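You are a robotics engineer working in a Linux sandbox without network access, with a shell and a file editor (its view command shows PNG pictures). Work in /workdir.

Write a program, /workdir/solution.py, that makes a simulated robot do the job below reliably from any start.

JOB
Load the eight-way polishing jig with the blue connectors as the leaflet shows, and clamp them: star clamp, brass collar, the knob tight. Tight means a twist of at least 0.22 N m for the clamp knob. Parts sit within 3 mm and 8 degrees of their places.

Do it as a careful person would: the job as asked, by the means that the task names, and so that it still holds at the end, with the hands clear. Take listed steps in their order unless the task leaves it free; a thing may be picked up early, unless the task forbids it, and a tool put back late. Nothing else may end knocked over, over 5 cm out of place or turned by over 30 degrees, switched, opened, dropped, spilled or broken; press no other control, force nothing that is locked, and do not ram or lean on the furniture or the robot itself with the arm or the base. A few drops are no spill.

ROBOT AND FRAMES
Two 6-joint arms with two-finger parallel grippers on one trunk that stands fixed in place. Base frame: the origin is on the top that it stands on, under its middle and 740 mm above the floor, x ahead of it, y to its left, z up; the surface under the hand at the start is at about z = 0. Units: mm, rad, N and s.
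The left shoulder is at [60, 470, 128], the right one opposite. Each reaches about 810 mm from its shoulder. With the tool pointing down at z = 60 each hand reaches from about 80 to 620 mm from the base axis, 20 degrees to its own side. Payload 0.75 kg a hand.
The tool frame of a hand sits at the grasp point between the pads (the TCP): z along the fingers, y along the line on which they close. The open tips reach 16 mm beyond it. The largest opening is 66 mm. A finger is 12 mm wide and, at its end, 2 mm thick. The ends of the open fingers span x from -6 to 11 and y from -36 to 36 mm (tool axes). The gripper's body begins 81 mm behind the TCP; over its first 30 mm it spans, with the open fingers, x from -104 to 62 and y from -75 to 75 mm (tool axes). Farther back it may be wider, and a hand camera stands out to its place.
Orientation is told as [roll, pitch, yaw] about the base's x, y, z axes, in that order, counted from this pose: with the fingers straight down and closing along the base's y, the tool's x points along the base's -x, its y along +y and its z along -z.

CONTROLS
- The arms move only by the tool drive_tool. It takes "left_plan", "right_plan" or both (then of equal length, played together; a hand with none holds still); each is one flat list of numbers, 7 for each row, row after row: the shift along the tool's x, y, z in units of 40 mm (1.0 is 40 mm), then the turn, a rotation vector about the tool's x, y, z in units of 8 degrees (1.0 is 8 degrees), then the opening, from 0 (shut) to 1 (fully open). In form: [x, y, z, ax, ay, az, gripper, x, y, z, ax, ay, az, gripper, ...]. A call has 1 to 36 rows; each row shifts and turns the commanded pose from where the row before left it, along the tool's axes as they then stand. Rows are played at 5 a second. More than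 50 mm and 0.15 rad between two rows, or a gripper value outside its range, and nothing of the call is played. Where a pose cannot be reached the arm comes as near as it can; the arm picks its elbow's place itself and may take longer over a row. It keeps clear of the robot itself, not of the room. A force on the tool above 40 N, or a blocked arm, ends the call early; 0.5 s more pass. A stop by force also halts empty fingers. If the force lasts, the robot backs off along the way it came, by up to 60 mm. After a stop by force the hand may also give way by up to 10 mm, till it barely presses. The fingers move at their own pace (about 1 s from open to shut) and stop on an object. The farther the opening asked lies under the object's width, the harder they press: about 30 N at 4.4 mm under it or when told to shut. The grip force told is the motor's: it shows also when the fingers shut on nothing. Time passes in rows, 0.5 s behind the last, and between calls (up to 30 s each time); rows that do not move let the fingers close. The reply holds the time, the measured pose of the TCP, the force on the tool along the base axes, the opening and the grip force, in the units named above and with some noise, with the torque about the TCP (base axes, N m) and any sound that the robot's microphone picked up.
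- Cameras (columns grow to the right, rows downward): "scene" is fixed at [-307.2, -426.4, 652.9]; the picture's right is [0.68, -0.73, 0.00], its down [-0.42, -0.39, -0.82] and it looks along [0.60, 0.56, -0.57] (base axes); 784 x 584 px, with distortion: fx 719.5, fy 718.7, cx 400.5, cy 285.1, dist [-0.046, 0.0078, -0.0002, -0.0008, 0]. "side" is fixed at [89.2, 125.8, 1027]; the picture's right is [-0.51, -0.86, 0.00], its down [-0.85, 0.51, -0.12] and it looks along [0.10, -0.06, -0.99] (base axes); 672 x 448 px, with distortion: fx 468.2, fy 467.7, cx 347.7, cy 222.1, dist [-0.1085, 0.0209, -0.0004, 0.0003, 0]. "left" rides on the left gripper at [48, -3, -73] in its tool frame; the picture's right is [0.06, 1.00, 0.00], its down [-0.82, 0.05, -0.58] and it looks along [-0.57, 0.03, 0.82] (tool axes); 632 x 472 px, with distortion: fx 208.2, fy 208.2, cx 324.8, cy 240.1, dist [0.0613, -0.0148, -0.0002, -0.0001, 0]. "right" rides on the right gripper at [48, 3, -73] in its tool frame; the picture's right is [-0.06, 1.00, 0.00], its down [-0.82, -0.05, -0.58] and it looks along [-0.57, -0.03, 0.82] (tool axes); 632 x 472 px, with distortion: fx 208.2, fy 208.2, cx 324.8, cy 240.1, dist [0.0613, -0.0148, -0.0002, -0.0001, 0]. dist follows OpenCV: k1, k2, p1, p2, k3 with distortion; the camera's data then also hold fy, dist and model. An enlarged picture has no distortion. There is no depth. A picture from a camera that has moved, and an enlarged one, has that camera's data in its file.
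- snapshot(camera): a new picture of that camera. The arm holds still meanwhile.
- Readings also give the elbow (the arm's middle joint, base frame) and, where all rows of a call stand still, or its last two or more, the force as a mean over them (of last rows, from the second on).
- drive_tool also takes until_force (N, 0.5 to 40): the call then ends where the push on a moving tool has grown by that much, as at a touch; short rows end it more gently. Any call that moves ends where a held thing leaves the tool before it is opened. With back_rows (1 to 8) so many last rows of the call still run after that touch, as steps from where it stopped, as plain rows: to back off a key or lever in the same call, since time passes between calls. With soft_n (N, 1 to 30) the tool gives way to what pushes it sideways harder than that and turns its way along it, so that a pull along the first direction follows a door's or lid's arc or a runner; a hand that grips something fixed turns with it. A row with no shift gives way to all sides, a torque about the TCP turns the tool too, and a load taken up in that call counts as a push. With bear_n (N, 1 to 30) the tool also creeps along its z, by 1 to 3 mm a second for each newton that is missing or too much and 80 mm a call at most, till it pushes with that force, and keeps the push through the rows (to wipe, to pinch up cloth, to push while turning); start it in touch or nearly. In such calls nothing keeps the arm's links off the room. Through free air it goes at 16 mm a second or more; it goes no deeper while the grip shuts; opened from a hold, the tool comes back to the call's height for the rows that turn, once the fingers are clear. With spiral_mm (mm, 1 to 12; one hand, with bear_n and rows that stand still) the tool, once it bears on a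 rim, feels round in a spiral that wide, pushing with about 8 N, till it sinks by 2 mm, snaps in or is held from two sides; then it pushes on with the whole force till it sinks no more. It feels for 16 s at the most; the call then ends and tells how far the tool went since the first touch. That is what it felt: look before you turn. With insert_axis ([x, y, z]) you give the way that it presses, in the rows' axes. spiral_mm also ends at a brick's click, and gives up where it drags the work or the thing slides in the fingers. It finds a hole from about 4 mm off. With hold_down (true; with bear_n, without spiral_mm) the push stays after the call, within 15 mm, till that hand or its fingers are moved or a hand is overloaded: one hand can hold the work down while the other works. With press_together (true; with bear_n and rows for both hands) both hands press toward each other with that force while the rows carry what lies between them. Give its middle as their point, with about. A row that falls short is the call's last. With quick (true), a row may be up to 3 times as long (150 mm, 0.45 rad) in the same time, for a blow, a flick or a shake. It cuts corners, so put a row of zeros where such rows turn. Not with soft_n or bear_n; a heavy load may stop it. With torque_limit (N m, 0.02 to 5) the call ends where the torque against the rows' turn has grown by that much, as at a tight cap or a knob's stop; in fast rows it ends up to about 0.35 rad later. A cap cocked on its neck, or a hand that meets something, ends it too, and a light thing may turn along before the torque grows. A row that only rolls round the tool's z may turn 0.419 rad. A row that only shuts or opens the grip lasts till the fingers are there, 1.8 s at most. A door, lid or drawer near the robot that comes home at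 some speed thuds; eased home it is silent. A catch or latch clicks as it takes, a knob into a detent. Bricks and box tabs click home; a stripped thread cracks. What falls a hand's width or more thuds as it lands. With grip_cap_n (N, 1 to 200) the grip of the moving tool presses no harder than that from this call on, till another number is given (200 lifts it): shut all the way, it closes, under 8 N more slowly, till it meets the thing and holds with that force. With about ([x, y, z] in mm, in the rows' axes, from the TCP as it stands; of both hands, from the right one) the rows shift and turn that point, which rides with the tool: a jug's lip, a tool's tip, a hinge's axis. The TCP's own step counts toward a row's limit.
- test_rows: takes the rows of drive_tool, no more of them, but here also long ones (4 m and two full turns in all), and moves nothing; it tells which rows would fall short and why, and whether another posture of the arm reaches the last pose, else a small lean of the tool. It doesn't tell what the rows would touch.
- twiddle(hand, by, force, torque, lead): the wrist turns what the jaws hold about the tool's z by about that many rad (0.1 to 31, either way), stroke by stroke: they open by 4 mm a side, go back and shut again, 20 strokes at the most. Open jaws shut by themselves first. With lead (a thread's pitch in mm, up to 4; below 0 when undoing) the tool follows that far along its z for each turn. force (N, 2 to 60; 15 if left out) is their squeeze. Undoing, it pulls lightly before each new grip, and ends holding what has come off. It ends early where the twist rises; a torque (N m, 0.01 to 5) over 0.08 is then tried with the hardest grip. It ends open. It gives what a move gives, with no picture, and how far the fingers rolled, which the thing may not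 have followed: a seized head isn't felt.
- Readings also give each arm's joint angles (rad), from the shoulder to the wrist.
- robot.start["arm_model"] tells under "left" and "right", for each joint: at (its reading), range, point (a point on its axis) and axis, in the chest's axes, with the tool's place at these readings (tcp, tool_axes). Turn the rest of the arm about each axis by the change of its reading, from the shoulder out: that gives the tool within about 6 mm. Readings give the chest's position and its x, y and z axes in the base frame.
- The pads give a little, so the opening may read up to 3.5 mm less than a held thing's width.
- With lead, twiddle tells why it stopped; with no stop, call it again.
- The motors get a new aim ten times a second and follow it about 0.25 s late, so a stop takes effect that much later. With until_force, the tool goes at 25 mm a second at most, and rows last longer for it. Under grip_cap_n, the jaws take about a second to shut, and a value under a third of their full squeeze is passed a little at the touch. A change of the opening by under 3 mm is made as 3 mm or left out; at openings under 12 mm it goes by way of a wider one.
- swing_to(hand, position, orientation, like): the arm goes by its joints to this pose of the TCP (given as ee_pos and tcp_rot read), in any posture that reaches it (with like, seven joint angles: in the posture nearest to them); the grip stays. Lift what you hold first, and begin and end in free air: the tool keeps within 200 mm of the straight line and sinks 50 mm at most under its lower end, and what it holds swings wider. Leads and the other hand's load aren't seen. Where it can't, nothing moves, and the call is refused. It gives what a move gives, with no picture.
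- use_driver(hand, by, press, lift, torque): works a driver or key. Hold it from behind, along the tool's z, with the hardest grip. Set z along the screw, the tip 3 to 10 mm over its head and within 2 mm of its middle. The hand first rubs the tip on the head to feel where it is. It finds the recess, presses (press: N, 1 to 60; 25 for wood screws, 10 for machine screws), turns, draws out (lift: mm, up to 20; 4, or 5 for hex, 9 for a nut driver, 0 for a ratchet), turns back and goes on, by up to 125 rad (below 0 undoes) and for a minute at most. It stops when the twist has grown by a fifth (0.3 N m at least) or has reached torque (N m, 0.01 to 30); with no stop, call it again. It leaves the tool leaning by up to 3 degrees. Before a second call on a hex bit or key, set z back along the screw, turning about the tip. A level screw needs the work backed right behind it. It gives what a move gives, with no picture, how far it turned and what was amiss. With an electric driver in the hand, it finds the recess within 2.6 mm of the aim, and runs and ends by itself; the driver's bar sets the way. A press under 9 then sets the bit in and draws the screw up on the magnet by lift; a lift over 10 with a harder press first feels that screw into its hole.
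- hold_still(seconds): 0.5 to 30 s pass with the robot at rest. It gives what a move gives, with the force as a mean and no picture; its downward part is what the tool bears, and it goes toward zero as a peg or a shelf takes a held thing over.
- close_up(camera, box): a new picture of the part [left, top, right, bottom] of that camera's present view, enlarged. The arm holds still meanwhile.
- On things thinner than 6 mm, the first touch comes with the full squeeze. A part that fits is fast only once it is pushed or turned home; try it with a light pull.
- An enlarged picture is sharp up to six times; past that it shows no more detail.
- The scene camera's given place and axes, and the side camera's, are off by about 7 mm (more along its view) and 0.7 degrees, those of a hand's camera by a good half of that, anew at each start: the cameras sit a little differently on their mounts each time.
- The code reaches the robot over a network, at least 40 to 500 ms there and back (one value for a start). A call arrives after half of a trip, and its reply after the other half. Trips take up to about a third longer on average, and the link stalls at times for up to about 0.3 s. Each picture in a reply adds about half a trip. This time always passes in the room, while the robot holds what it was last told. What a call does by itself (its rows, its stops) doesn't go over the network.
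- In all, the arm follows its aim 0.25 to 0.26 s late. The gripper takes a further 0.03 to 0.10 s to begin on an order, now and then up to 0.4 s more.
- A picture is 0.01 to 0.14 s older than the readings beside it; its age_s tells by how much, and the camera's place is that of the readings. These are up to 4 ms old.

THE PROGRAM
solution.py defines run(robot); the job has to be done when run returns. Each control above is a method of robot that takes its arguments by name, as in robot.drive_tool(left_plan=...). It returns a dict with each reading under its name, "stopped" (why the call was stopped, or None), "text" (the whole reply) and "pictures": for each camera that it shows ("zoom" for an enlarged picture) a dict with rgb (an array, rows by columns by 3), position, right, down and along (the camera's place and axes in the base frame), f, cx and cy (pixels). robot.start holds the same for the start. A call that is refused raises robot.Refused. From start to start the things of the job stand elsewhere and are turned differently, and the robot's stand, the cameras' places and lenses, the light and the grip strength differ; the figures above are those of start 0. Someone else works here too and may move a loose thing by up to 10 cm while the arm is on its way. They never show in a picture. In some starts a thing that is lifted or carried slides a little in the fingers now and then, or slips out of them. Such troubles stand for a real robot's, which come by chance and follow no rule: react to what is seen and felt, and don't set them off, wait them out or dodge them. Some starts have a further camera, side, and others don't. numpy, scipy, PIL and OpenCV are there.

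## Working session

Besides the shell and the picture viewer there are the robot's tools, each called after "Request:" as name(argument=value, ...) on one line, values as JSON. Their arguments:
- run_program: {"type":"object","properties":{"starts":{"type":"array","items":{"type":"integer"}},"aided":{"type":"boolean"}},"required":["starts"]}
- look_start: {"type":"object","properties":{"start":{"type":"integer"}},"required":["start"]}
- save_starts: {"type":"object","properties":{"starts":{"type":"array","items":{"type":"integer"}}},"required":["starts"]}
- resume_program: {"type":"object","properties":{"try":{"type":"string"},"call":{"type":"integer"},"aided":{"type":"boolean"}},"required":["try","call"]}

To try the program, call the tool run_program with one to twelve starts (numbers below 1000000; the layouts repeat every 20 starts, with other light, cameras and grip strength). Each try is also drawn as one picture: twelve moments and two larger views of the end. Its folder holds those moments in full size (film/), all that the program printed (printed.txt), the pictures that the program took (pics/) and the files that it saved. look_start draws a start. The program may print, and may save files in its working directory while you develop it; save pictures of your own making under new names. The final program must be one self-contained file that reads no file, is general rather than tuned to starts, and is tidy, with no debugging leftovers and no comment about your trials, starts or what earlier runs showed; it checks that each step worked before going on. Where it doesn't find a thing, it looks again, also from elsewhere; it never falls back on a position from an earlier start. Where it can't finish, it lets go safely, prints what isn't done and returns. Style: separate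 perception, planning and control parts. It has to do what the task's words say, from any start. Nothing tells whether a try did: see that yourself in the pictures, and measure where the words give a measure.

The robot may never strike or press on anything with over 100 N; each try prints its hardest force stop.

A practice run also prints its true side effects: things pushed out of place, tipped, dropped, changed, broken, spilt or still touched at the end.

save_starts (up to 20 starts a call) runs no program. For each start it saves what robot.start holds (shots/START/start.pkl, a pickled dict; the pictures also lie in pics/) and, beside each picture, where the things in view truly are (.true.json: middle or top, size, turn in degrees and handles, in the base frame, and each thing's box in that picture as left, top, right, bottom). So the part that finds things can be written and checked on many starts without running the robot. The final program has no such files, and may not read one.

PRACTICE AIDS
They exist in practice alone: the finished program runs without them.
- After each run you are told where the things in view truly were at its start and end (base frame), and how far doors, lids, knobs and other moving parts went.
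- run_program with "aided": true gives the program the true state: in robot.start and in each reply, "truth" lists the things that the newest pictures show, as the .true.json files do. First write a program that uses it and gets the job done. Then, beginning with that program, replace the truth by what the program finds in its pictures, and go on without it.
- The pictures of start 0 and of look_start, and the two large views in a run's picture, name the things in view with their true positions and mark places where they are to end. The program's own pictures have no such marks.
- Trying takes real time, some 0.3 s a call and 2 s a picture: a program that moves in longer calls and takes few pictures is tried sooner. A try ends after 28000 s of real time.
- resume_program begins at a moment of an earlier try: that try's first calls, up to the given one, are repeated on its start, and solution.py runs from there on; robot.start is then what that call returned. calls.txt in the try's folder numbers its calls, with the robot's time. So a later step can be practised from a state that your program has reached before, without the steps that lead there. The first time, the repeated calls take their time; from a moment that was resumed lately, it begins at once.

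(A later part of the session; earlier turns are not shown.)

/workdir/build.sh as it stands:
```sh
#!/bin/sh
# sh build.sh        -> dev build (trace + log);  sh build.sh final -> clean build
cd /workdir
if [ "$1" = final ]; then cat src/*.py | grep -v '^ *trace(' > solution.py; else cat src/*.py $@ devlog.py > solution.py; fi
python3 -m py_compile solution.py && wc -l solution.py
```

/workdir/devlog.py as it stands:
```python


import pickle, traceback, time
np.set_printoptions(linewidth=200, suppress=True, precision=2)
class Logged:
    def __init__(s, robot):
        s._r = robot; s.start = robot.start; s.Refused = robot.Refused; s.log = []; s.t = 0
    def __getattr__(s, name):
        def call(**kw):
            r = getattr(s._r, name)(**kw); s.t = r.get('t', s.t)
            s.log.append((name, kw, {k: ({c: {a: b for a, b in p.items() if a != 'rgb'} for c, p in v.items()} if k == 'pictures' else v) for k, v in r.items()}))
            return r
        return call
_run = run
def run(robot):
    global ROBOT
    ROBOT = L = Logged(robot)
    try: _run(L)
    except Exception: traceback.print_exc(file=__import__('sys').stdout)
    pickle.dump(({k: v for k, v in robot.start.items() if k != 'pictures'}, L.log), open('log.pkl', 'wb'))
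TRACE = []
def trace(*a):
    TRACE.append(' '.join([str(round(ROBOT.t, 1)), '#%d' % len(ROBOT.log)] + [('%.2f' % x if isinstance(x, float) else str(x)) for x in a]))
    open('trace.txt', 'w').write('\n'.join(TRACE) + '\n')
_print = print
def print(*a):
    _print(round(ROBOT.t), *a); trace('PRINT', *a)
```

```bash
cd /workdir && cat src/54_plan.py src/60_arm.py
```

```text
# ======================================================================================
# Planning: what is where on the bench, which hand takes what, and how
# ======================================================================================

LEAFLET_ORDER = (4, 5, 6, 7, 0, 1, 2, 3)
SEATS = {STAR: 46.0, COLLAR: 80.0, KNOB: 92.0}
CRUISE = 130.0
STROKE = 300 * DEG
LEANS = (0.0, 12 * DEG, 24 * DEG)
UNREACHABLE = 1e4
TRUNK = [Solid(drum(52, 0, 100)), Solid(drum(24, 100, 900))]


def up(height):
    return pose([0, 0, height])


def hand_points(opening, fingers=True):
    """Points on the underside of the gripper, in the tool's frame."""
    body = [[x, y, -81] for x in np.linspace(-104, 62, 11) for y in np.linspace(-75, 75, 10)]
    camera = [[66, y, -60] for y in (-21, 0, 21)]
    edges = np.concatenate([solid.ends for solid in finger_shape(opening)])
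    along = [edges[:, 0] + (edges[:, 1] - edges[:, 0]) * share for share in (0, 0.33, 0.67, 1)]
    points = np.vstack([body, camera] + along)
    return points if fingers else points[points[:, 2] < -40]


class Holder:
    """A socket of the jig or a slot of a rack. `content` is "blue", "other" or None."""

    def __init__(self, fixture, T):
        self.fixture, self.T, self.content = fixture, T, None


class Bench:
    """What is known of the things on the table. `loose` tells where the loose parts are, `missing` where those
    that have to be looked for were last seen, `stacked` which are on the post."""

    def __init__(self, calibration):
        self.calibration = calibration
        self.fixtures, self.holders, self.stacked = {}, [], []
        self.loose, self.missing = {}, {}
        self.unknown = np.zeros(GRID.shape[:2], np.float32)

    def add_fixture(self, name, kind, place, holders):
        self.calibration.add_thing(name, place)
        self.fixtures[name] = kind
        self.holders += [Holder(name, T) for T in holders]

    @property
    def sockets(self):
        """The jig's sockets in the order in which the leaflet fills them."""
        return [self.holders[index] for index in LEAFLET_ORDER]

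    @property
    def slots(self):
        return [holder for holder in self.holders if holder.fixture != "jig"]

    def place(self, holder):
        return self.calibration.place(holder.fixture) @ holder.T

    def load(self, fixture, but=None):
        """The parts that a fixture carries, in its frame."""
        solids = [solid for holder in self.holders if holder.fixture == fixture and holder.content and holder is not but
                  for solid in connector_shape(holder.T)]
        if fixture == "jig":
            solids += [Solid(apply(up(SEATS[kind]), solid.corners)) for kind in self.stacked for solid in kind.shape]
        return solids

    def things(self, but=None):
        things = [(kind.shape + self.load(name), self.calibration.place(name)) for name, kind in self.fixtures.items()]
        return things + [(kind.shape, place) for kind, place in self.loose.items() if kind is not but]

    @staticmethod
    def relief(things, margin):
        heights = np.zeros(GRID.shape[:2], np.float32)
        bodies = [apply(place, solid.corners) for solids, place in things for solid in solids]
        for corners in sorted(bodies, key=lambda corners: corners[:, 2].max()):
            outline = cv2.convexHull(np.stack(cell_of(corners)[::-1], 1).astype(np.int32))
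            cv2.fillConvexPoly(heights, outline, float(corners[:, 2].max()))
        size = 2 * int(margin / CELL) + 1
        return cv2.dilate(heights, cv2.getStructuringElement(cv2.MORPH_ELLIPSE, (size, size)))

    def note_unknown(self, top_views):
        """Whatever is neither bare table nor a known thing is taken to rise steeply from its edge."""
        bare = (np.max([top.layers["bare"] for top in top_views], 0) > 0.5) | (self.relief(self.things(), 14) > 0)
        bare = cv2.morphologyEx(bare.astype(np.uint8), cv2.MORPH_CLOSE, np.ones((7, 7), np.uint8))
        depth = cv2.distanceTransform(1 - bare, cv2.DIST_L2, 5) * CELL
        self.unknown = np.where(depth > 0, np.minimum(2.7 * depth + 20, 300), 0).astype(np.float32)

    def obstacles(self, but=None):
        return Obstacles(np.maximum(self.unknown, self.relief(self.things(but) + [(TRUNK, np.eye(4))], 0)))


class Obstacles:
    """How high things stand over the table."""

    def __init__(self, heights):
        self.heights = heights
        self.grown = [cv2.dilate(heights, cv2.getStructuringElement(cv2.MORPH_ELLIPSE, (size, size))) for size in (7, 21)]

    def intrusion(self, points):
        """How deep the points come into the safety margins of things (mm; the wide margin counts a tenth)."""
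        depths = [np.where(heights > 0, heights + 6, 0) - points[:, 2] for heights in
                  (grown[cell_of(points)] for grown in self.grown)]
        return max(depths[0].max(), 0) + 0.1 * max(depths[1].max(), 0)


def strain(kinematics, target):
    """A cost for working with the tool at this pose, which grows toward the limits of the arm."""
    stretch = kinematics.stretch(target)
    q = kinematics.posture(target) if stretch < 0.955 else None
    if q is None or kinematics.room(q) < 0.12:
        return UNREACHABLE
    return 150 * max(stretch - 0.88, 0) + 10 * max(0.35 - kinematics.room(q), 0) + 0.3 * abs(q[5])


def holder_grip(bench, obstacles, hand, holder, grip):
    """The better way round to stand a connector in a holder with the tool at `grip` on it: (cost, its pose in the
    fixture). The camera had best be on the jig's outer side and on the robot's side of a rack."""
    options, points = [], hand_points(CONNECTOR.width, fingers=False)
    for flip in (0.0, np.pi):
        T = holder.T @ flat_pose(0, 0, 0, flip)
        place = bench.calibration.place(holder.fixture) @ T
        awkward = 12 * (flip != 0) if holder.fixture == "jig" else 3 * (place[0, 0] > 0)
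        cost = strain(bench.calibration.arms[hand], place @ grip) + obstacles.intrusion(apply(place @ grip, points))
        options.append((cost + awkward, T))
    return min(options, key=lambda option: option[0])


def plan_connector(bench):
    """The next move that brings a blue connector to the next empty socket: (hand, lean, from, to), or None.

    All that are left are shared out at once, so that none is left where no hand can bring it in; one that no hand
    takes all the way is first moved to a slot nearer to the other hand."""
    obstacles = bench.obstacles()
    ways = [(hand, lean) for hand in bench.calibration.arms for lean in LEANS]
    sources = [slot for slot in bench.slots if slot.content == "blue"]
    targets = [socket for socket in bench.sockets if not socket.content]
    spare = [slot for slot in bench.slots if not slot.content]
    if not sources:
        return None
    costs = {holder: np.array([holder_grip(bench, obstacles, hand, holder, grip_pose(CONNECTOR.grip, 0, lean))[0] + 3 * lean
                               for hand, lean in ways]) for holder in sources + targets + spare}

    def move(source, target):
        total = costs[source] + costs[target]
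        return total.min() + 0.002 * norm((bench.place(source) - bench.place(target))[:2, 3]), ways[np.argmin(total)]

    table = np.array([[min(move(source, target)[0], 1000 - 50 * turn_number) for source in sources]
                      for turn_number, target in enumerate(targets)])
    table = table[:len(sources)]
    source, target = sources[linear_sum_assignment(table)[1][0]], targets[0]
    if move(source, target)[0] >= UNREACHABLE:
        relays = [(move(source, slot)[0] + move(slot, target)[0], k) for k, slot in enumerate(spare)]
        if min(relays, default=[UNREACHABLE])[0] >= UNREACHABLE:
            return None
        target = spare[min(relays)[1]]
    return (*move(source, target)[1], source, target)


def table_grip(bench, obstacles, hand, kind, place, opening):
    """The best grip from above on a part that stands at this place: (cost, the tool's pose on the part)."""
    points, step = hand_points(opening), {KNOB: 30 * DEG, CONNECTOR: np.pi}.get(kind, 15 * DEG)
    grips = [grip_pose(kind.grip, facing, 0, 1.5 if kind is KNOB else FINGER_MIDDLE) for facing in np.arange(0, 6.28, step)]
    costs = [strain(bench.calibration.arms[hand], place @ grip) + obstacles.intrusion(apply(place @ grip, points))
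             for grip in grips]
    return min(costs), grips[int(np.argmin(costs))]


def free_spots(bench, obstacles, hands, kind, near):
    """Places on the table, the handiest first, where a part can stand free and these hands reach it."""
    room = cv2.distanceTransform((obstacles.heights == 0).astype(np.uint8), cv2.DIST_L2, 5) * CELL
    spots = []
    for x, y in GRID[::8, ::8][room[::8, ::8] > kind.radius + 22]:
        tool = flat_pose(x, y) @ grip_pose(kind.grip)
        stretches = [bench.calibration.arms[hand].stretch(tool) for hand in hands]
        if 0.4 < min(stretches) and max(stretches) < 0.94:
            cost = 300 * max(max(stretches) - 0.86, 0) + 0.3 * max(kind.radius + 60 - room[cell_of([x, y])], 0)
            spots.append((cost + 0.02 * norm([x, y] - near[:2, 3]), x, y))
    return [flat_pose(x, y) for _, x, y in sorted(spots)[:12]]


# ======================================================================================
# Control: one arm
# ======================================================================================

class Setback(Exception):
    """A step did not work out; it may be tried anew."""


class Arm:
    """Moves one arm. Poses are true ones; `aim` holds the joint angles that the motors were last told to take.

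    The joints stick, so an exact pose is always approached from the same side, with the slack taken up."""

    RUN_UP = np.array([0.008, -0.04, -0.03, 0.012, 0.03, 0.012])
    SLACK = np.array([0.0, -0.026, -0.012, 0.0, 0.009, 0.0])

    def __init__(self, robot, hand, calibration):
        self.robot, self.hand, self.calibration = robot, hand, calibration
        self.kinematics = calibration.arms[hand]
        self.reply = robot.start
        self.aim, self.opening = self.joints, self.width
        self.lag = np.zeros(6)

    def reading(self, name):
        return np.array(self.reply[f"{self.hand}_{name}"], float)

    @property
    def joints(self):
        return self.reading("joint angles")[self.kinematics.used]

    @property
    def width(self):
        return float(self.reading("gripper_width"))

    @property
    def tool(self):
        return self.calibration.tool(self.hand, self.joints)

    @property
    def told_tool(self):
        return pose(self.reading("ee_pos"), Rotation.from_euler("xyz", self.reading("tcp_rot")).as_matrix() @ DOWN)

    def drive(self, rows, **options):
        """Plays rows of (shift, turn); True if they were played to their end."""
        scale = np.repeat([40, 8 * DEG], 3)
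        plan = [float(x) for row in rows for x in (*(row / scale), np.clip(self.opening / FULL_OPENING, 0, 1))]
        self.reply = self.robot.drive_tool(**{f"{self.hand}_plan": plan}, **options)
        if self.reply["stopped"]:
            self.aim = self.joints
        return not self.reply["stopped"]

    def follow(self, path):
        for first in range(0, len(path), 36):
            poses = [self.kinematics.forward(q) for q in [self.aim] + path[first:first + 36]]
            self.aim = path[first:first + 36][-1].copy()
            if not self.drive([six_of(inverse(a) @ b) for a, b in zip(poses, poses[1:])]):
                raise Setback(f"the {self.hand} arm was {self.reply['stopped']}")

    def solve(self, target, near):
        joints = None if near is None else self.calibration.joints(self.hand, target, near)
        if joints is None:
            raise Setback(f"the {self.hand} arm does not reach {target[:3, 3].round()}")
        return joints

    def aim_for(self, target):
        """The aim that takes the tool from where it is to a pose nearby."""
        return self.aim + self.solve(target, self.joints) - self.joints

    def run_up(self, aim):
        return [aim + self.RUN_UP * share for share in (1, 1, 0.6, 0.3, 0.1, 0, 0)]

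    def travel(self, *waypoints, exact=False):
        """Goes through free air along straight lines."""
        path = [self.aim]
        for number, target in enumerate(waypoints, 1):
            target = self.kinematics.within_reach(target)
            goal = self.solve(target, self.kinematics.posture(target))
            if exact and number == len(waypoints):
                path += self.kinematics.line(path[-1], goal + self.lag + self.RUN_UP, 35)[:-1]
                path += self.run_up(goal + self.lag)
            elif np.abs(goal - path[-1]).max() > 0.01:
                path += self.kinematics.line(path[-1], goal, 35) + [goal]
        self.follow(path[1:] + path[-1:] * (0 if exact else 1))

    def settle(self, target):
        """Goes to a pose nearby as exactly as it can, rising a little on the way."""
        self.follow(self.run_up(self.aim_for(target)))
        self.lag = np.clip(self.aim - self.joints, -0.03, 0.03)

    def lower(self, target, step=4):
        """After an exact move: goes straight on down."""
        aim = self.aim_for(target)
        self.follow(self.kinematics.line(self.aim, aim, step) + [aim] * 2)

    def lift(self, height, direction=(0, 0, 1)):
        start = self.aim + self.SLACK
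        aim = self.aim_for(self.kinematics.within_reach(pose(np.multiply(direction, height)) @ self.tool)) + self.SLACK
        self.follow([start] + self.kinematics.line(start, aim, 6) + [aim] * 2)

    def relax(self):
        """Tells the motors to stay where they are."""
        self.reply = self.robot.swing_to(hand=self.hand, position=self.reading("ee_pos").tolist(),
                                         orientation=self.reading("tcp_rot").tolist(),
                                         like=self.reading("joint angles").tolist())
        self.aim = self.joints

    def grip(self, opening):
        self.opening = opening
        self.follow([self.aim] * 3)

    def press(self, rows, **options):
        """Creeps straight down, for so many rows, as long as nothing bears the tool."""
        self.drive([np.zeros(6)] * rows, bear_n=4, insert_axis=(-self.tool[2, :3]).tolist(), **options)

    def roll(self, angle, step, rest=0, **options):
        """Turns the last joint alone, clockwise; True if nothing stopped it."""
        count = int(np.ceil(abs(angle) / step))
        self.aim = self.aim + np.r_[np.zeros(5), angle * self.kinematics.clockwise]
        return self.drive([np.r_[np.zeros(5), angle / count]] * count + [np.zeros(6)] * rest, **options)

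    @property
    def twist(self):
        """The torque with which the wrist turns what it holds clockwise, its own friction included."""
        return float(-self.tool[:3, 2] @ self.reading("wrist_torque"))
```

```bash
cd /workdir && cat src/62_hand.py src/70_job.py
```

```text
# ======================================================================================
# Control: what one hand can do, guided by its camera
# ======================================================================================

class Hand:
    def __init__(self, robot, name, bench):
        self.name, self.bench = name, bench
        self.arm = Arm(robot, name, bench.calibration)
        self.eye = Eye(self.arm)
        self.side = 1 if name == "left" else -1
        self.parked = False

    # ---------------------------------------------------------------- moving

    def at_cruise(self, tool):
        lowest = [[0, 0, FINGER_TIP]]
        if self.eye.held:
            lowest = np.vstack([lowest] + [apply(self.eye.held.T, solid.corners) for solid in self.eye.held.kind.shape])
        return up(max(CRUISE - apply(tool, lowest)[:, 2].min(), 0)) @ tool

    def go(self, target, exact=False):
        """Goes to a pose by way of a height at which nothing is in the way."""
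        self.parked = False
        self.arm.travel(self.at_cruise(self.arm.tool), self.at_cruise(target), target, exact=exact)

    def park(self):
        if not self.parked:
            self.go(flat_pose(260, 480 * self.side) @ grip_pose(205, np.pi))
            self.parked = True

    def align(self, see, goal, tolerance):
        """Moves the tool to the pose `goal` in the frame that `see` finds, and returns that frame."""
        point = self.eye.held.T[:3, 3] if self.eye.held else [0, 0, FINGER_TIP]
        for tries_left in (3, 2, 1, 0):
            frame = see()
            target, tool = frame @ goal, self.arm.tool
            miss = apply(target, point) - apply(tool, point)
            error = max(norm(miss[:2]) / tolerance, norm(turn_of(tool[:3, :3].T @ target[:3, :3])) / (1.3 * DEG), abs(miss[2]) / 6)
            trace("align", miss, turn_of(tool[:3, :3].T @ target[:3, :3]) / DEG)
            if error < (1 if tries_left else 2):
                return frame
            if tries_left:
                self.arm.settle(target)
        raise Setback(f"the {self.name} hand does not come to rest at its place")

    # ---------------------------------------------------------------- seeing

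    def see_fixture(self, name, reach=0.04):
        for width in (reach, 0.15):
            frame = self.eye.shoot().sight(name, self.bench.fixtures[name].shape, self.bench.load(name), width)
            if frame is not None:
                return frame
        raise Setback(f"the {name} is not seen")

    def see_loose(self, kind, any_yaw=False, slack=3.0):
        fit = self.eye.shoot().identify(kind, self.bench.loose[kind], any_yaw, slack=slack)
        trace("loose", kind.name, fit.support, fit.count, six_of(fit.T))
        if fit.support < 0.42:
            self.bench.missing[kind] = self.bench.loose.pop(kind)
            raise Setback(f"the {kind.name} is no longer where it was")
        self.bench.loose[kind] = flat_pose(*fit.T[:3, 3], yaw_of(fit.T))
        return self.bench.loose[kind]

    def check_hold(self, look=True):
        held = self.eye.held
        if self.arm.width < held.kind.width - 5:
            self.eye.held = None
            self.bench.missing[held.kind] = self.arm.tool @ held.T
            raise Setback(f"the {held.kind.name} is not in the {self.name} hand")
        if look and not self.eye.see_held():
            raise Setback(f"the {held.kind.name} is not seen in the {self.name} hand")

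    # ---------------------------------------------------------------- taking and letting go

    def close_on(self, kind, place):
        T = inverse(self.arm.tool) @ place
        T[1, 3] = 0
        self.arm.grip(0)
        self.eye.held = Held(kind, T)
        self.arm.lift(28)
        self.check_hold()

    def let_go(self, opening, rise):
        self.arm.relax()
        self.arm.grip(opening)
        self.eye.held = None
        self.arm.lift(rise)

    def take_connector(self, holder, lean):
        grip = grip_pose(CONNECTOR.grip, 0, lean)
        T = holder_grip(self.bench, self.bench.obstacles(), self.name, holder, grip)[1]

        def see():
            return self.see_fixture(holder.fixture) @ T

        self.arm.opening = 17
        self.go(self.bench.calibration.place(holder.fixture) @ T @ up(50) @ grip, exact=True)
        place = self.align(see, up(50) @ grip, 1.5)
        if self.eye.shoot().content(place) != "blue":
            holder.content = None
            raise Setback("a blue connector is no longer in its slot")
        self.arm.lower(place @ up(16) @ grip, 6)
        self.arm.lower(self.align(see, up(16) @ grip, 1.0) @ grip)
        place = see()
        holder.content = None
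        self.close_on(CONNECTOR, place)

    def take_loose(self, kind):
        bench, opening = self.bench, kind.width + 20
        self.arm.opening = FULL_OPENING
        grip = table_grip(bench, bench.obstacles(kind), self.name, kind, bench.loose[kind], opening)[1]
        self.go(bench.loose[kind] @ up(100) @ grip)
        place = self.see_loose(kind, any_yaw=True, slack=8)
        grip = table_grip(bench, bench.obstacles(kind), self.name, kind, place, opening)[1]
        hover = up(kind.height + 16 - kind.grip) @ grip
        self.arm.opening = opening
        self.arm.travel(place @ up(100) @ grip, place @ hover, exact=True)
        self.arm.lower(self.align(lambda: self.see_loose(kind), hover, 1.2) @ grip)
        place = self.see_loose(kind)
        del bench.loose[kind]
        self.close_on(kind, place)

    # ---------------------------------------------------------------- setting parts in

    def bring_over(self, see, expected, heights, tolerance):
        """Brings the held part, by way of these heights, exactly over the place that `see` finds."""
        self.go(expected @ up(heights[0]) @ inverse(self.eye.held.T), exact=True)
        self.check_hold()
        place = None
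        for height in heights:
            goal = up(height) @ inverse(self.eye.held.T)
            if place is not None:
                self.arm.lower(place @ goal, 6)
            place = self.align(see, goal, tolerance if height == heights[-1] else 2.0)
        self.check_hold(look=False)

    def height_over(self, place):
        self.check_hold(look=False)
        offset = six_of(inverse(place) @ self.arm.tool @ self.eye.held.T)
        trace("foot", offset[:3], offset[3:] / DEG, self.arm.reading("force"))
        return offset[2]

    def sink(self, see, height, tolerance):
        """Lets the held part down by about this height until it sits, feeling round where it is caught on a rim."""
        felt = False
        for _ in range(5):
            self.arm.press(int(np.clip(height / 2.6 + 6, 6, 30)))
            before, height = height, self.height_over(see())
            if height > tolerance and before - height < 2 and not felt:
                self.arm.press(3, spiral_mm=4)
                felt, height = True, self.height_over(see())
            elif before - height < 2:
                break
            if height < tolerance:
                return
        if height >= tolerance:
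            raise Setback(f"the {self.eye.held.kind.name} sticks {height:.0f} mm over its place")

    def put_connector(self, holder):
        bench = self.bench
        T = holder_grip(bench, bench.obstacles(), self.name, holder, inverse(self.eye.held.T))[1]

        def see():
            return self.see_fixture(holder.fixture) @ T

        self.bring_over(see, bench.calibration.place(holder.fixture) @ T, (50, 14), 1.0)
        self.sink(see, 14, 3.5)
        self.let_go(13, 45)
        holder.content = "blue"
        if not self.stands_in(holder, self.see_fixture(holder.fixture)):
            holder.content = None
            bench.missing[CONNECTOR] = bench.place(holder)
            raise Setback("a connector does not stand in its place")

    def stands_in(self, holder, frame):
        shot = self.eye.shoot([170, 50, 480, 282])
        others = [Solid(apply(inverse(holder.T), solid.corners))
                  for solid in self.bench.fixtures[holder.fixture].shape + self.bench.load(holder.fixture, holder)]
        fit = shot.confirm(CONNECTOR, frame @ holder.T, doubt_of([1, 1.2, 0.5], 0.02), others)
        trace("stands", fit.support, fit.count, fit.T[:3, 3], turn_of(fit.T[:3, :3]) / DEG, shot.content(frame @ holder.T))
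        return fit.support > 0.35

    def put_on_table(self, hands):
        """Sets the held part down where these hands can reach it."""
        bench, held = self.bench, self.eye.held
        obstacles, opening = bench.obstacles(), held.kind.width + 14
        points, options = hand_points(opening), []
        for rank, spot in enumerate(free_spots(bench, obstacles, hands, held.kind, self.arm.tool)):
            retake = max(table_grip(bench, obstacles, hand, held.kind, spot, opening)[0] for hand in hands)
            for yaw in np.arange(0, 6.28, 30 * DEG):
                place = spot @ flat_pose(0, 0, 0, yaw)
                tool = place @ inverse(held.T)
                cost = strain(self.arm.kinematics, tool) + obstacles.intrusion(apply(up(3) @ tool, points))
                options.append((cost + retake + 0.3 * rank, place))
        cost, place = min(options, key=lambda option: option[0], default=(UNREACHABLE, None))
        if cost >= UNREACHABLE:
            raise Setback(f"there is no free place for the {held.kind.name}")
        self.go(place @ up(14) @ inverse(held.T), exact=True)
        self.check_hold(look=False)
        self.arm.press(12)
        self.check_hold(look=False)
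        place = self.arm.tool @ held.T
        self.let_go(opening, held.kind.height + 20)
        bench.loose[held.kind] = flat_pose(*place[:2, 3], 0, yaw_of(place))

    def over_post(self, joint):
        """Brings the held part over the post with the last joint near this angle; returns what finds its seat."""
        bench, held = self.bench, self.eye.held
        jig, step = bench.calibration.place("jig"), STAR.period if held.kind is STAR else 5 * DEG

        def awkwardness(yaw):
            q = self.arm.kinematics.posture(jig @ flat_pose(0, 0, POST_TOP, yaw) @ inverse(held.T))
            return UNREACHABLE if q is None else abs(q[5] - joint)

        seat = flat_pose(0, 0, SEATS[held.kind], min(np.arange(0, 6.28, step), key=awkwardness))

        def see():
            return self.see_fixture("jig") @ seat

        self.bring_over(see, jig @ seat, (POST_TOP + 6 - SEATS[held.kind],), 0.9)
        return see

    def put_on_post(self):
        kind = self.eye.held.kind
        self.sink(self.over_post(0.0), POST_TOP + 6 - SEATS[kind], 3.5)
        self.let_go(kind.width + 15, POST_TOP + 20 - SEATS[kind])
        self.bench.stacked.append(kind)

    # ---------------------------------------------------------------- the knob

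    def start_knob(self):
        """Sets the knob on the thread and gives it its first turn."""
        arm = self.arm
        see = self.over_post(-STROKE / 2 * arm.kinematics.clockwise)
        arm.press(10)
        self.height_over(see())
        arm.relax()
        arm.roll(STROKE, 0.16, torque_limit=0.2)
        self.height_over(see())
        arm.relax()
        self.bench.stacked.append(KNOB)

    def new_grip(self):
        """Lets go of the knob, turns back and takes it anew, centred on the post."""
        arm = self.arm
        arm.grip(KNOB.width + 13)
        self.eye.held = None
        arm.roll(-STROKE / 2 - arm.aim[5] * arm.kinematics.clockwise, 0.4, 1)
        for _ in range(3):
            jig = self.see_fixture("jig")
            target = jig @ grip_pose(99, yaw_of(inverse(jig) @ arm.tool), 0, 0)
            miss = (target - arm.tool)[:3, 3]
            trace("regrip", miss, turn_of(arm.tool[:3, :3].T @ target[:3, :3]) / DEG)
            if norm(miss[:2]) < 1.5 and abs(miss[2]) < 3:
                break
            arm.settle(target)
        arm.grip(0)
        if abs(arm.width - KNOB.width) > 2.5:
            raise Setback("the knob is not on the post")

    def tighten_knob(self):
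        """Turns the knob down, stroke by stroke, until it takes the twist; returns the twist reached."""
        arm, friction = self.arm, []
        for _ in range(12):
            self.new_grip()
            arm.roll(0.15, 0.15, 1)
            start = arm.twist
            if arm.roll(STROKE - 0.15, 0.18, torque_limit=0.15):
                friction.append(arm.twist)
                trace("stroke", start, friction[-1])
                continue
            free = np.median(friction) if friction else 0.1
            for _ in range(20):
                arm.roll(0.04, 0.04, 2)
                twist = arm.twist - free
                trace("twist", twist, free, arm.joints[5])
                if twist > 0.3:
                    return twist
        raise Setback("the knob does not get tight")


# ======================================================================================
# The job
# ======================================================================================

SURVEY = [(320, 240, 22 * DEG), (300, 240, 0.0), (215, 240, 0.0), (130, 240, 0.0)]
SECOND_SURVEY = [(300, 130, 22 * DEG), (260, 130, 0.0), (175, 130, 0.0), (175, 330, -12 * DEG), (260, 380, 0.0),
                 (300, 380, 22 * DEG)]


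class GiveUp(Exception):
    """The job cannot be finished."""


class Job:
    def __init__(self, robot):
        self.robot = robot
        chest = pose(robot.start["chest position"], np.array(robot.start["chest axes"]).T)
        calibration = Calibration({name: Kinematics(robot.start["arm_model"][name], chest) for name in ("right", "left")})
        self.bench = Bench(calibration)
        self.hands = {name: Hand(robot, name, self.bench) for name in calibration.arms}
        self.tight = False

    def hand(self, name):
        """This hand, with the other one out of its way."""
        for other in self.hands.values():
            if other.name != name:
                other.park()
        return self.hands[name]

    # ---------------------------------------------------------------- finding things

    def look_round(self, places):
        shots = []
        for name in self.hands:
            hand = self.hand(name)
            hand.arm.opening = FULL_OPENING
            for x, y, lean in places:
                hand.go(flat_pose(x, y * hand.side + 20) @ grip_pose(285, np.pi, lean))
                if hand.eye.mount_support < 0.95:
                    hand.eye.find_mount()
                shots.append(hand.eye.shoot())
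            places = places[::-1]
        return shots

    @staticmethod
    def candidates(shots, top_views, kind, swing=0.01):
        """Where the shots show things of this kind: (score, place, shot), the clearest first."""
        spots = sorted(((score, k, place) for k, top in enumerate(top_views) for score, place in top.spots(kind)),
                       key=lambda spot: -spot[0])
        fits = [(score, shots[k].identify(kind, place, swing=swing), shots[k]) for score, k, place in spots[:8] if score > 0.4]
        found = [(score * fit.support, flat_pose(*fit.T[:2, 3], 0, yaw_of(fit.T)), shot) for score, fit, shot in fits]
        trace("candidates", kind.name, [(round(float(f[0]), 2), f[1][:2, 3].round().tolist()) for f in sorted(found, key=lambda f: -f[0])[:4]])
        return sorted((candidate for candidate in found if candidate[0] > 0.38), key=lambda candidate: -candidate[0])

    def find_fixtures(self, shots):
        bench = self.bench
        if "jig" not in bench.fixtures:
            found = self.candidates(shots, [shot.top_view() for shot in shots], JIG, swing=0.04)
            if not found:
                return
            _, place, first = found[0]
            bench.add_fixture("jig", JIG, flat_pose(*place[:2, 3], 0, wrap(yaw_of(place), JIG.period)),
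                              [socket_pose(index) for index in range(8)])
            for shot in sorted(shots, key=lambda shot: shot is not first):
                shot.sight("jig", JIG.shape, reach=0.15)
        for _, place, shot in self.candidates(shots, [shot.top_view() for shot in shots], RACK):
            known = [norm((bench.calibration.place(name) - place)[:2, 3]) < 100 for name in bench.fixtures]
            contents = [shot.content(place @ slot_pose(index)) for index in range(5)]
            if not any(known) and "blue" in contents:
                name = f"rack {len(bench.fixtures)}"
                bench.add_fixture(name, RACK, flat_pose(*place[:2, 3], 0, wrap(yaw_of(place), RACK.period)),
                                  [slot_pose(index) for index in range(5)])
                for holder in bench.holders[-5:]:
                    holder.content = "other"
                shot.sight(name, RACK.shape, bench.load(name), 0.05)

    def inspect(self, hand, name, facing):
        """Looks at a fixture from close above and notes what it holds."""
        hand.go(self.bench.calibration.place(name) @ grip_pose(135, facing) @ pose([-15, 0, 0]))
        frame, shot = hand.see_fixture(name, 0.08), hand.eye.shoot()
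        if name != "jig":
            for holder in self.bench.holders:
                if holder.fixture == name:
                    holder.content = shot.content(frame @ holder.T)
            trace("contents", name, [h.content for h in self.bench.holders if h.fixture == name])

    def survey(self):
        bench, shots = self.bench, []
        for places in (SURVEY, SECOND_SURVEY):
            shots += self.look_round(places)
            self.find_fixtures(shots)
            if len(bench.fixtures) >= 3:
                break
        if "jig" not in bench.fixtures:
            raise GiveUp("the jig is not found")
        for name in ("left", "right"):
            hand = self.hand(name)
            for facing in (135 * DEG, 45 * DEG):
                self.inspect(hand, "jig", facing * hand.side)
            for fixture, kind in bench.fixtures.items():
                if kind is RACK and (bench.calibration.place(fixture) - bench.calibration.place("jig"))[1, 3] * hand.side > 0:
                    self.inspect(hand, fixture, np.pi)
        top_views = [shot.top_view() for shot in shots]
        for kind in SEATS:
            found = self.candidates(shots, top_views, kind)
            if found:
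                bench.loose[kind] = found[0][1]
        bench.note_unknown(top_views)

    def find_loose(self, kind):
        """Looks for a loose part around where it was last, then all over the table."""
        bench = self.bench
        if kind in bench.missing:
            x, y = bench.missing.pop(kind)[:2, 3]
            hand = self.hand("left" if y > 0 else "right")
            hand.arm.opening = FULL_OPENING
            shots = []
            for ahead in (15, 100, -70):
                hand.go(flat_pose(np.clip(x + ahead, 130, 320), np.clip(y, -330, 400)) @ grip_pose(285, np.pi, 22 * DEG * (x + ahead > 370)))
                shots.append(hand.eye.shoot())
                found = self.candidates(shots, [shot.top_view() for shot in shots], kind)
                if found and (found[0][0] > 0.55 or len(shots) == 3):
                    bench.loose[kind] = found[0][1]
                    return
        for places in (SURVEY, SECOND_SURVEY):
            shots = self.look_round(places)
            found = self.candidates(shots, [shot.top_view() for shot in shots], kind)
            if found:
                bench.loose[kind] = found[0][1]
                return
        raise GiveUp(f"the {kind.name} is not found")

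    # ---------------------------------------------------------------- the steps

    def holding(self):
        return next((hand for hand in self.hands.values() if hand.eye.held), None)

    def load_connector(self):
        """Fills the next socket, or brings a connector nearer to it."""
        if not self.holding():
            plan = plan_connector(self.bench)
            if plan is None:
                raise GiveUp("no blue connector is within reach")
            name, lean, source, self.target = plan
            trace("plan", name, lean / DEG, source.fixture, self.bench.place(source)[:2, 3], self.bench.holders.index(self.target))
            self.hand(name).take_connector(source, lean)
        self.holding().put_connector(self.target)

    def fetch(self, kind):
        """Gets a loose part into a hand that reaches the post, by way of the table if need be."""
        bench = self.bench
        at_post = bench.calibration.place("jig") @ grip_pose(POST_TOP + kind.grip + 8, np.pi)
        post = {name: strain(arm, at_post) for name, arm in bench.calibration.arms.items()}
        while not (self.holding() and post[self.holding().name] < UNREACHABLE):
            if self.holding():
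                self.holding().put_on_table(list(self.hands))
            if kind not in bench.loose:
                self.find_loose(kind)
            obstacles = bench.obstacles(kind)
            costs = {name: table_grip(bench, obstacles, name, kind, bench.loose[kind], kind.width + 20)[0] + min(post[name], 100)
                     for name in self.hands}
            trace("fetch", kind.name, costs, post)
            if min(costs.values()) >= UNREACHABLE or min(post.values()) >= UNREACHABLE:
                raise GiveUp(f"the {kind.name} or the post is out of reach")
            self.hand(min(costs, key=costs.get)).take_loose(kind)
        return self.holding()

    def stack(self, kind):
        self.fetch(kind).put_on_post()

    def clamp(self):
        hand = self.fetch(KNOB)
        hand.start_knob()
        twist = hand.tighten_knob()
        hand.let_go(KNOB.width + 15, 50)
        self.tight = True
        print(f"The knob took a twist of {twist:.2f} N m.")

    def back_off(self):
        for hand in self.hands.values():
            if not hand.parked and apply(hand.arm.tool, [0, 0, FINGER_TIP])[2] < CRUISE - 10:
                hand.arm.relax()
                hand.arm.lift(45)

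    def persist(self, step, *arguments):
        for _ in range(5):
            try:
                return step(*arguments)
            except (Setback, self.robot.Refused) as trouble:
                print(f"Trying again: {trouble}")
                self.back_off()
        raise GiveUp("a step failed again and again")

    def do(self):
        self.persist(self.survey)
        while not all(socket.content for socket in self.bench.sockets):
            self.persist(self.load_connector)
        self.persist(self.stack, STAR)
        self.persist(self.stack, COLLAR)
        self.persist(self.clamp)


def run(robot):
    job = Job(robot)
    try:
        job.do()
    except GiveUp as reason:
        print(f"Not done: {reason}")
    for hand in job.hands.values():
        hand.park()
```

```bash
cd /workdir && sh build.sh && ls runs | tail -15 && cat dev.py mont.py
```

```text
1663 solution.py
016_start0
017_start0
018_start0
019_start43
019_start44
019_start45
019_start46
019_start49
019_start51
019_start53
019_start54
019_start55
019_start57
019_start58
019_start59
import json,cv2,numpy as np,glob,os,pickle
def load_src(*names):
    g={}
    for f in sorted(glob.glob('/workdir/src/*.py')):
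        if not names or any(os.path.basename(f).startswith(n) for n in names):
            exec(compile(open(f).read(),f,'exec'),g)
    return g
def loadpic(path):
    path=path.replace('.png','')
    j=json.load(open(path+'.json'))
    p={k:(np.array(v) if isinstance(v,list) else v) for k,v in j.items()}
    p['rgb']=cv2.imread(path+'.png')[:,:,::-1].copy()
    return p
def overlay(g,view,items,name=None,k=1,screens=(),crop=None):
    im=cv2.resize(view.rgb[:,:,::-1].astype(np.uint8),None,fx=k,fy=k,interpolation=cv2.INTER_CUBIC)
    for n,(solids,T) in enumerate(items):
        o=g['Outline'](view,solids,T,screens,spacing=4.0)
        for a in o.pixels: cv2.circle(im,tuple(np.round(((a+.5)*k-.5)*8).astype(int)),7,[(255,0,255),(0,255,255),(0,255,0),(0,128,255)][n%4],-1,cv2.LINE_AA,3)
    if crop: im=im[crop[1]*k:crop[3]*k,crop[0]*k:crop[2]*k]
    if name: cv2.imwrite(name,im)
    return im
def load_log(run):
    start,log=pickle.load(open(f'/workdir/runs/{run}/log.pkl','rb'))
    files=[f for f in sorted(glob.glob(f'/workdir/runs/{run}/pics/*.png'),key=lambda f:int(os.path.basename(f).split('_')[0])) if not os.path.basename(f).startswith('000')]
    n=sum(len(r.get('pictures') or {}) for _,_,r in log);files=files[len(files)-n:];i=0
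    class Pic(dict):
        def __missing__(s,k):
            if k=='rgb': return cv2.imread(s['file'])[:,:,::-1].copy()
            raise KeyError(k)
    for name,kw,r in log:
        for c in list(r.get('pictures') or {}):
            r['pictures'][c]=Pic(r['pictures'][c],file=files[i]);i+=1
    return start,log
def layout(s):
    out={}
    for f in glob.glob(f'/workdir/shots/{s%20}/pics/*.true.json'):
        for t in json.load(open(f))['things']:
            if t['name'] in('star clamp','brass collar','clamp knob'): out[t['name'].split()[0 if t['name'][0]=='s' else 1]]=t['centre'][:2]+[t['yaw']]
    j={0:(305,0),10:(305,0),11:(305,0),1:(255,0),12:(255,0),3:(255,100),4:(255,100),5:(305,150),6:(305,150),9:(305,150),19:(255,50)}.get(s%20,(305,50))
    out['jig']=list(j)+[0];out['L']=[j[0]-65,j[1]+215,0];out['R']=[j[0]-65,j[1]-215,0]
    return out
import sys
from PIL import Image, ImageDraw
def mont(files,out,cols=2,w=784):
    ims=[Image.open(f).convert('RGB') for f in files]
    h=int(w*ims[0].height/ims[0].width)
    rows=(len(ims)+cols-1)//cols
    W=Image.new('RGB',(w*cols,h*rows),'white')
    for i,(im,f) in enumerate(zip(ims,files)):
        im=im.resize((w,h),Image.LANCZOS)
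        ImageDraw.Draw(im).text((4,4),f.split('/')[-1],fill=(255,0,255))
        W.paste(im,((i%cols)*w,(i//cols)*h))
    W.save(out)
if __name__=='__main__':
    mont(sys.argv[4:],sys.argv[1],int(sys.argv[2]),int(sys.argv[3]))
```

Request:
run_program(starts=[0,22], aided=true)

```text
start 0: the program ran to its end; ended at 463 s after 285 calls; force stops 0; side effects: none; picture: runs/020_start0/film.png
truly, at the start (base frame, mm): unpolished connector middle [240.0, 279.0, 36.0], turned -90.0 degrees; unpolished connector middle [240.0, 247.0, 36.0], turned -90.0 degrees; unpolished connector middle [240.0, 183.0, 36.0], turned -90.0 degrees; unpolished connector middle [240.0, 151.0, 36.0], turned -90.0 degrees; unpolished connector middle [240.0, -151.0, 36.0], turned -90.0 degrees; unpolished connector middle [240.0, -215.0, 36.0], turned -90.0 degrees; unpolished connector middle [240.0, -247.0, 36.0], turned -90.0 degrees; unpolished connector middle [240.0, -279.0, 36.0], turned -90.0 degrees; star clamp middle [344.0, 327.0, 17.0], turned 115.0 degrees; brass collar middle [387.0, -94.0, 6.0], turned -49.0 degrees; clamp knob middle [314.0, -292.0, 10.0], turned 58.0 degrees; unpolished connector middle [240.0, -183.0, 36.0], turned -90.0 degrees; unpolished connector middle [240.0, 215.0, 36.0], turned -90.0 degrees; eight-way polishing jig middle [305.0, 0.0, 56.0], turned -90.0 degrees; leaflet middle [574.0, 79.0, 133.0], turned -100.0 degrees; scrap tray middle [310.0, -460.0, 18.0], turned -90.0 degrees
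truly, at the end (base frame, mm): unpolished connector middle [324.0, -2.0, 27.0], turned 145.0 degrees; unpolished connector middle [269.0, 0.0, 48.0], turned 90.0 degrees; unpolished connector middle [358.0, 50.0, 20.0], turned 136.0 degrees; unpolished connector middle [330.0, 25.0, 48.0], turned 135.0 degrees; unpolished connector middle [305.0, -36.0, 48.0], turned 0.0 degrees; unpolished connector middle [279.0, -26.0, 48.0], turned -45.0 degrees; unpolished connector middle [330.0, -25.0, 48.0], turned 44.0 degrees; unpolished connector middle [341.0, 0.0, 48.0], turned 90.0 degrees; star clamp middle [344.0, 327.0, 17.0], turned 115.0 degrees; brass collar middle [387.0, -94.0, 6.0], turned -49.0 degrees; clamp knob middle [314.0, -292.0, 10.0], turned 58.0 degrees; brass thumb nut middle [305.0, -600.0, 53.0], turned -90.0 degrees; scrap tray middle [310.0, -460.0, 18.0], turned -90.0 degrees; guide pulley middle [305.0, -642.0, 23.0], turned -90.0 degrees; bridge bar middle [305.0, -700.0, 41.0], turned -90.0 degrees; capstan roller middle [305.0, -700.0, 23.0], turned -90.0 degrees
348 Trying again: the left arm was stopped in row 4 (left hand): the held thing left the tool; the commanded pose is now the measured one
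402 Trying again: a connector does not stand in its place
457 Not done: no blue connector is within reach

start 22: the program ran to its end; ended at 440 s after 213 calls; force stops 0; side effects: pj connector l4 is still touched; picture: runs/020_start22/film.png
truly, at the start (base frame, mm): unpolished connector middle [240.0, 329.0, 36.0], turned -90.0 degrees; unpolished connector middle [240.0, 297.0, 36.0], turned -90.0 degrees; unpolished connector middle [240.0, 233.0, 36.0], turned -90.0 degrees; unpolished connector middle [240.0, 201.0, 36.0], turned -90.0 degrees; unpolished connector middle [240.0, -101.0, 36.0], turned -90.0 degrees; unpolished connector middle [240.0, -165.0, 36.0], turned -90.0 degrees; unpolished connector middle [240.0, -197.0, 36.0], turned -90.0 degrees; unpolished connector middle [240.0, -229.0, 36.0], turned -90.0 degrees; star clamp middle [131.0, 131.0, 17.0], turned -113.0 degrees; brass collar middle [408.0, -153.0, 6.0], turned -77.0 degrees; clamp knob middle [370.0, -95.0, 10.0], turned 3.0 degrees; unpolished connector middle [240.0, -133.0, 36.0], turned -90.0 degrees; eight-way polishing jig middle [305.0, 50.0, 56.0], turned -90.0 degrees; unpolished connector middle [240.0, 265.0, 36.0], turned -90.0 degrees; leaflet middle [583.0, 14.0, 133.0], turned -95.0 degrees; scrap tray middle [310.0, -410.0, 18.0], turned -90.0 degrees
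truly, at the end (base frame, mm): unpolished connector middle [240.0, 329.0, 36.0], turned -90.0 degrees; unpolished connector middle [240.0, 297.0, 36.0], turned -90.0 degrees; unpolished connector middle [240.0, 233.0, 36.0], turned -90.0 degrees; unpolished connector middle [260.0, 478.0, 221.0], turned -90.0 degrees; unpolished connector middle [269.0, 51.0, 48.0], turned -90.0 degrees; unpolished connector middle [358.0, -9.0, 16.0], turned 35.0 degrees; unpolished connector middle [280.0, 25.0, 48.0], turned -45.0 degrees; unpolished connector middle [305.0, 15.0, 48.0], turned 0.0 degrees; star clamp middle [131.0, 131.0, 17.0], turned -113.0 degrees; brass collar middle [408.0, -153.0, 6.0], turned -77.0 degrees; clamp knob middle [370.0, -95.0, 10.0], turned 3.0 degrees; brass thumb nut middle [305.0, -550.0, 53.0], turned -90.0 degrees; scrap tray middle [310.0, -410.0, 18.0], turned -90.0 degrees; guide pulley middle [305.0, -592.0, 23.0], turned -90.0 degrees; bridge bar middle [305.0, -650.0, 41.0], turned -90.0 degrees; capstan roller middle [305.0, -650.0, 23.0], turned -90.0 degrees
281 Trying again: the right arm was stopped in row 4 (right hand): the held thing left the tool; the commanded pose is now the measured one
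328 Trying again: the jig is not seen
370 Trying again: the blue connector sticks 5 mm over its place
379 Trying again: row 1 steps farther than a row can; nothing moved
426 Trying again: the blue connector sticks 5 mm over its place
431 Not done: a step failed again and again
```

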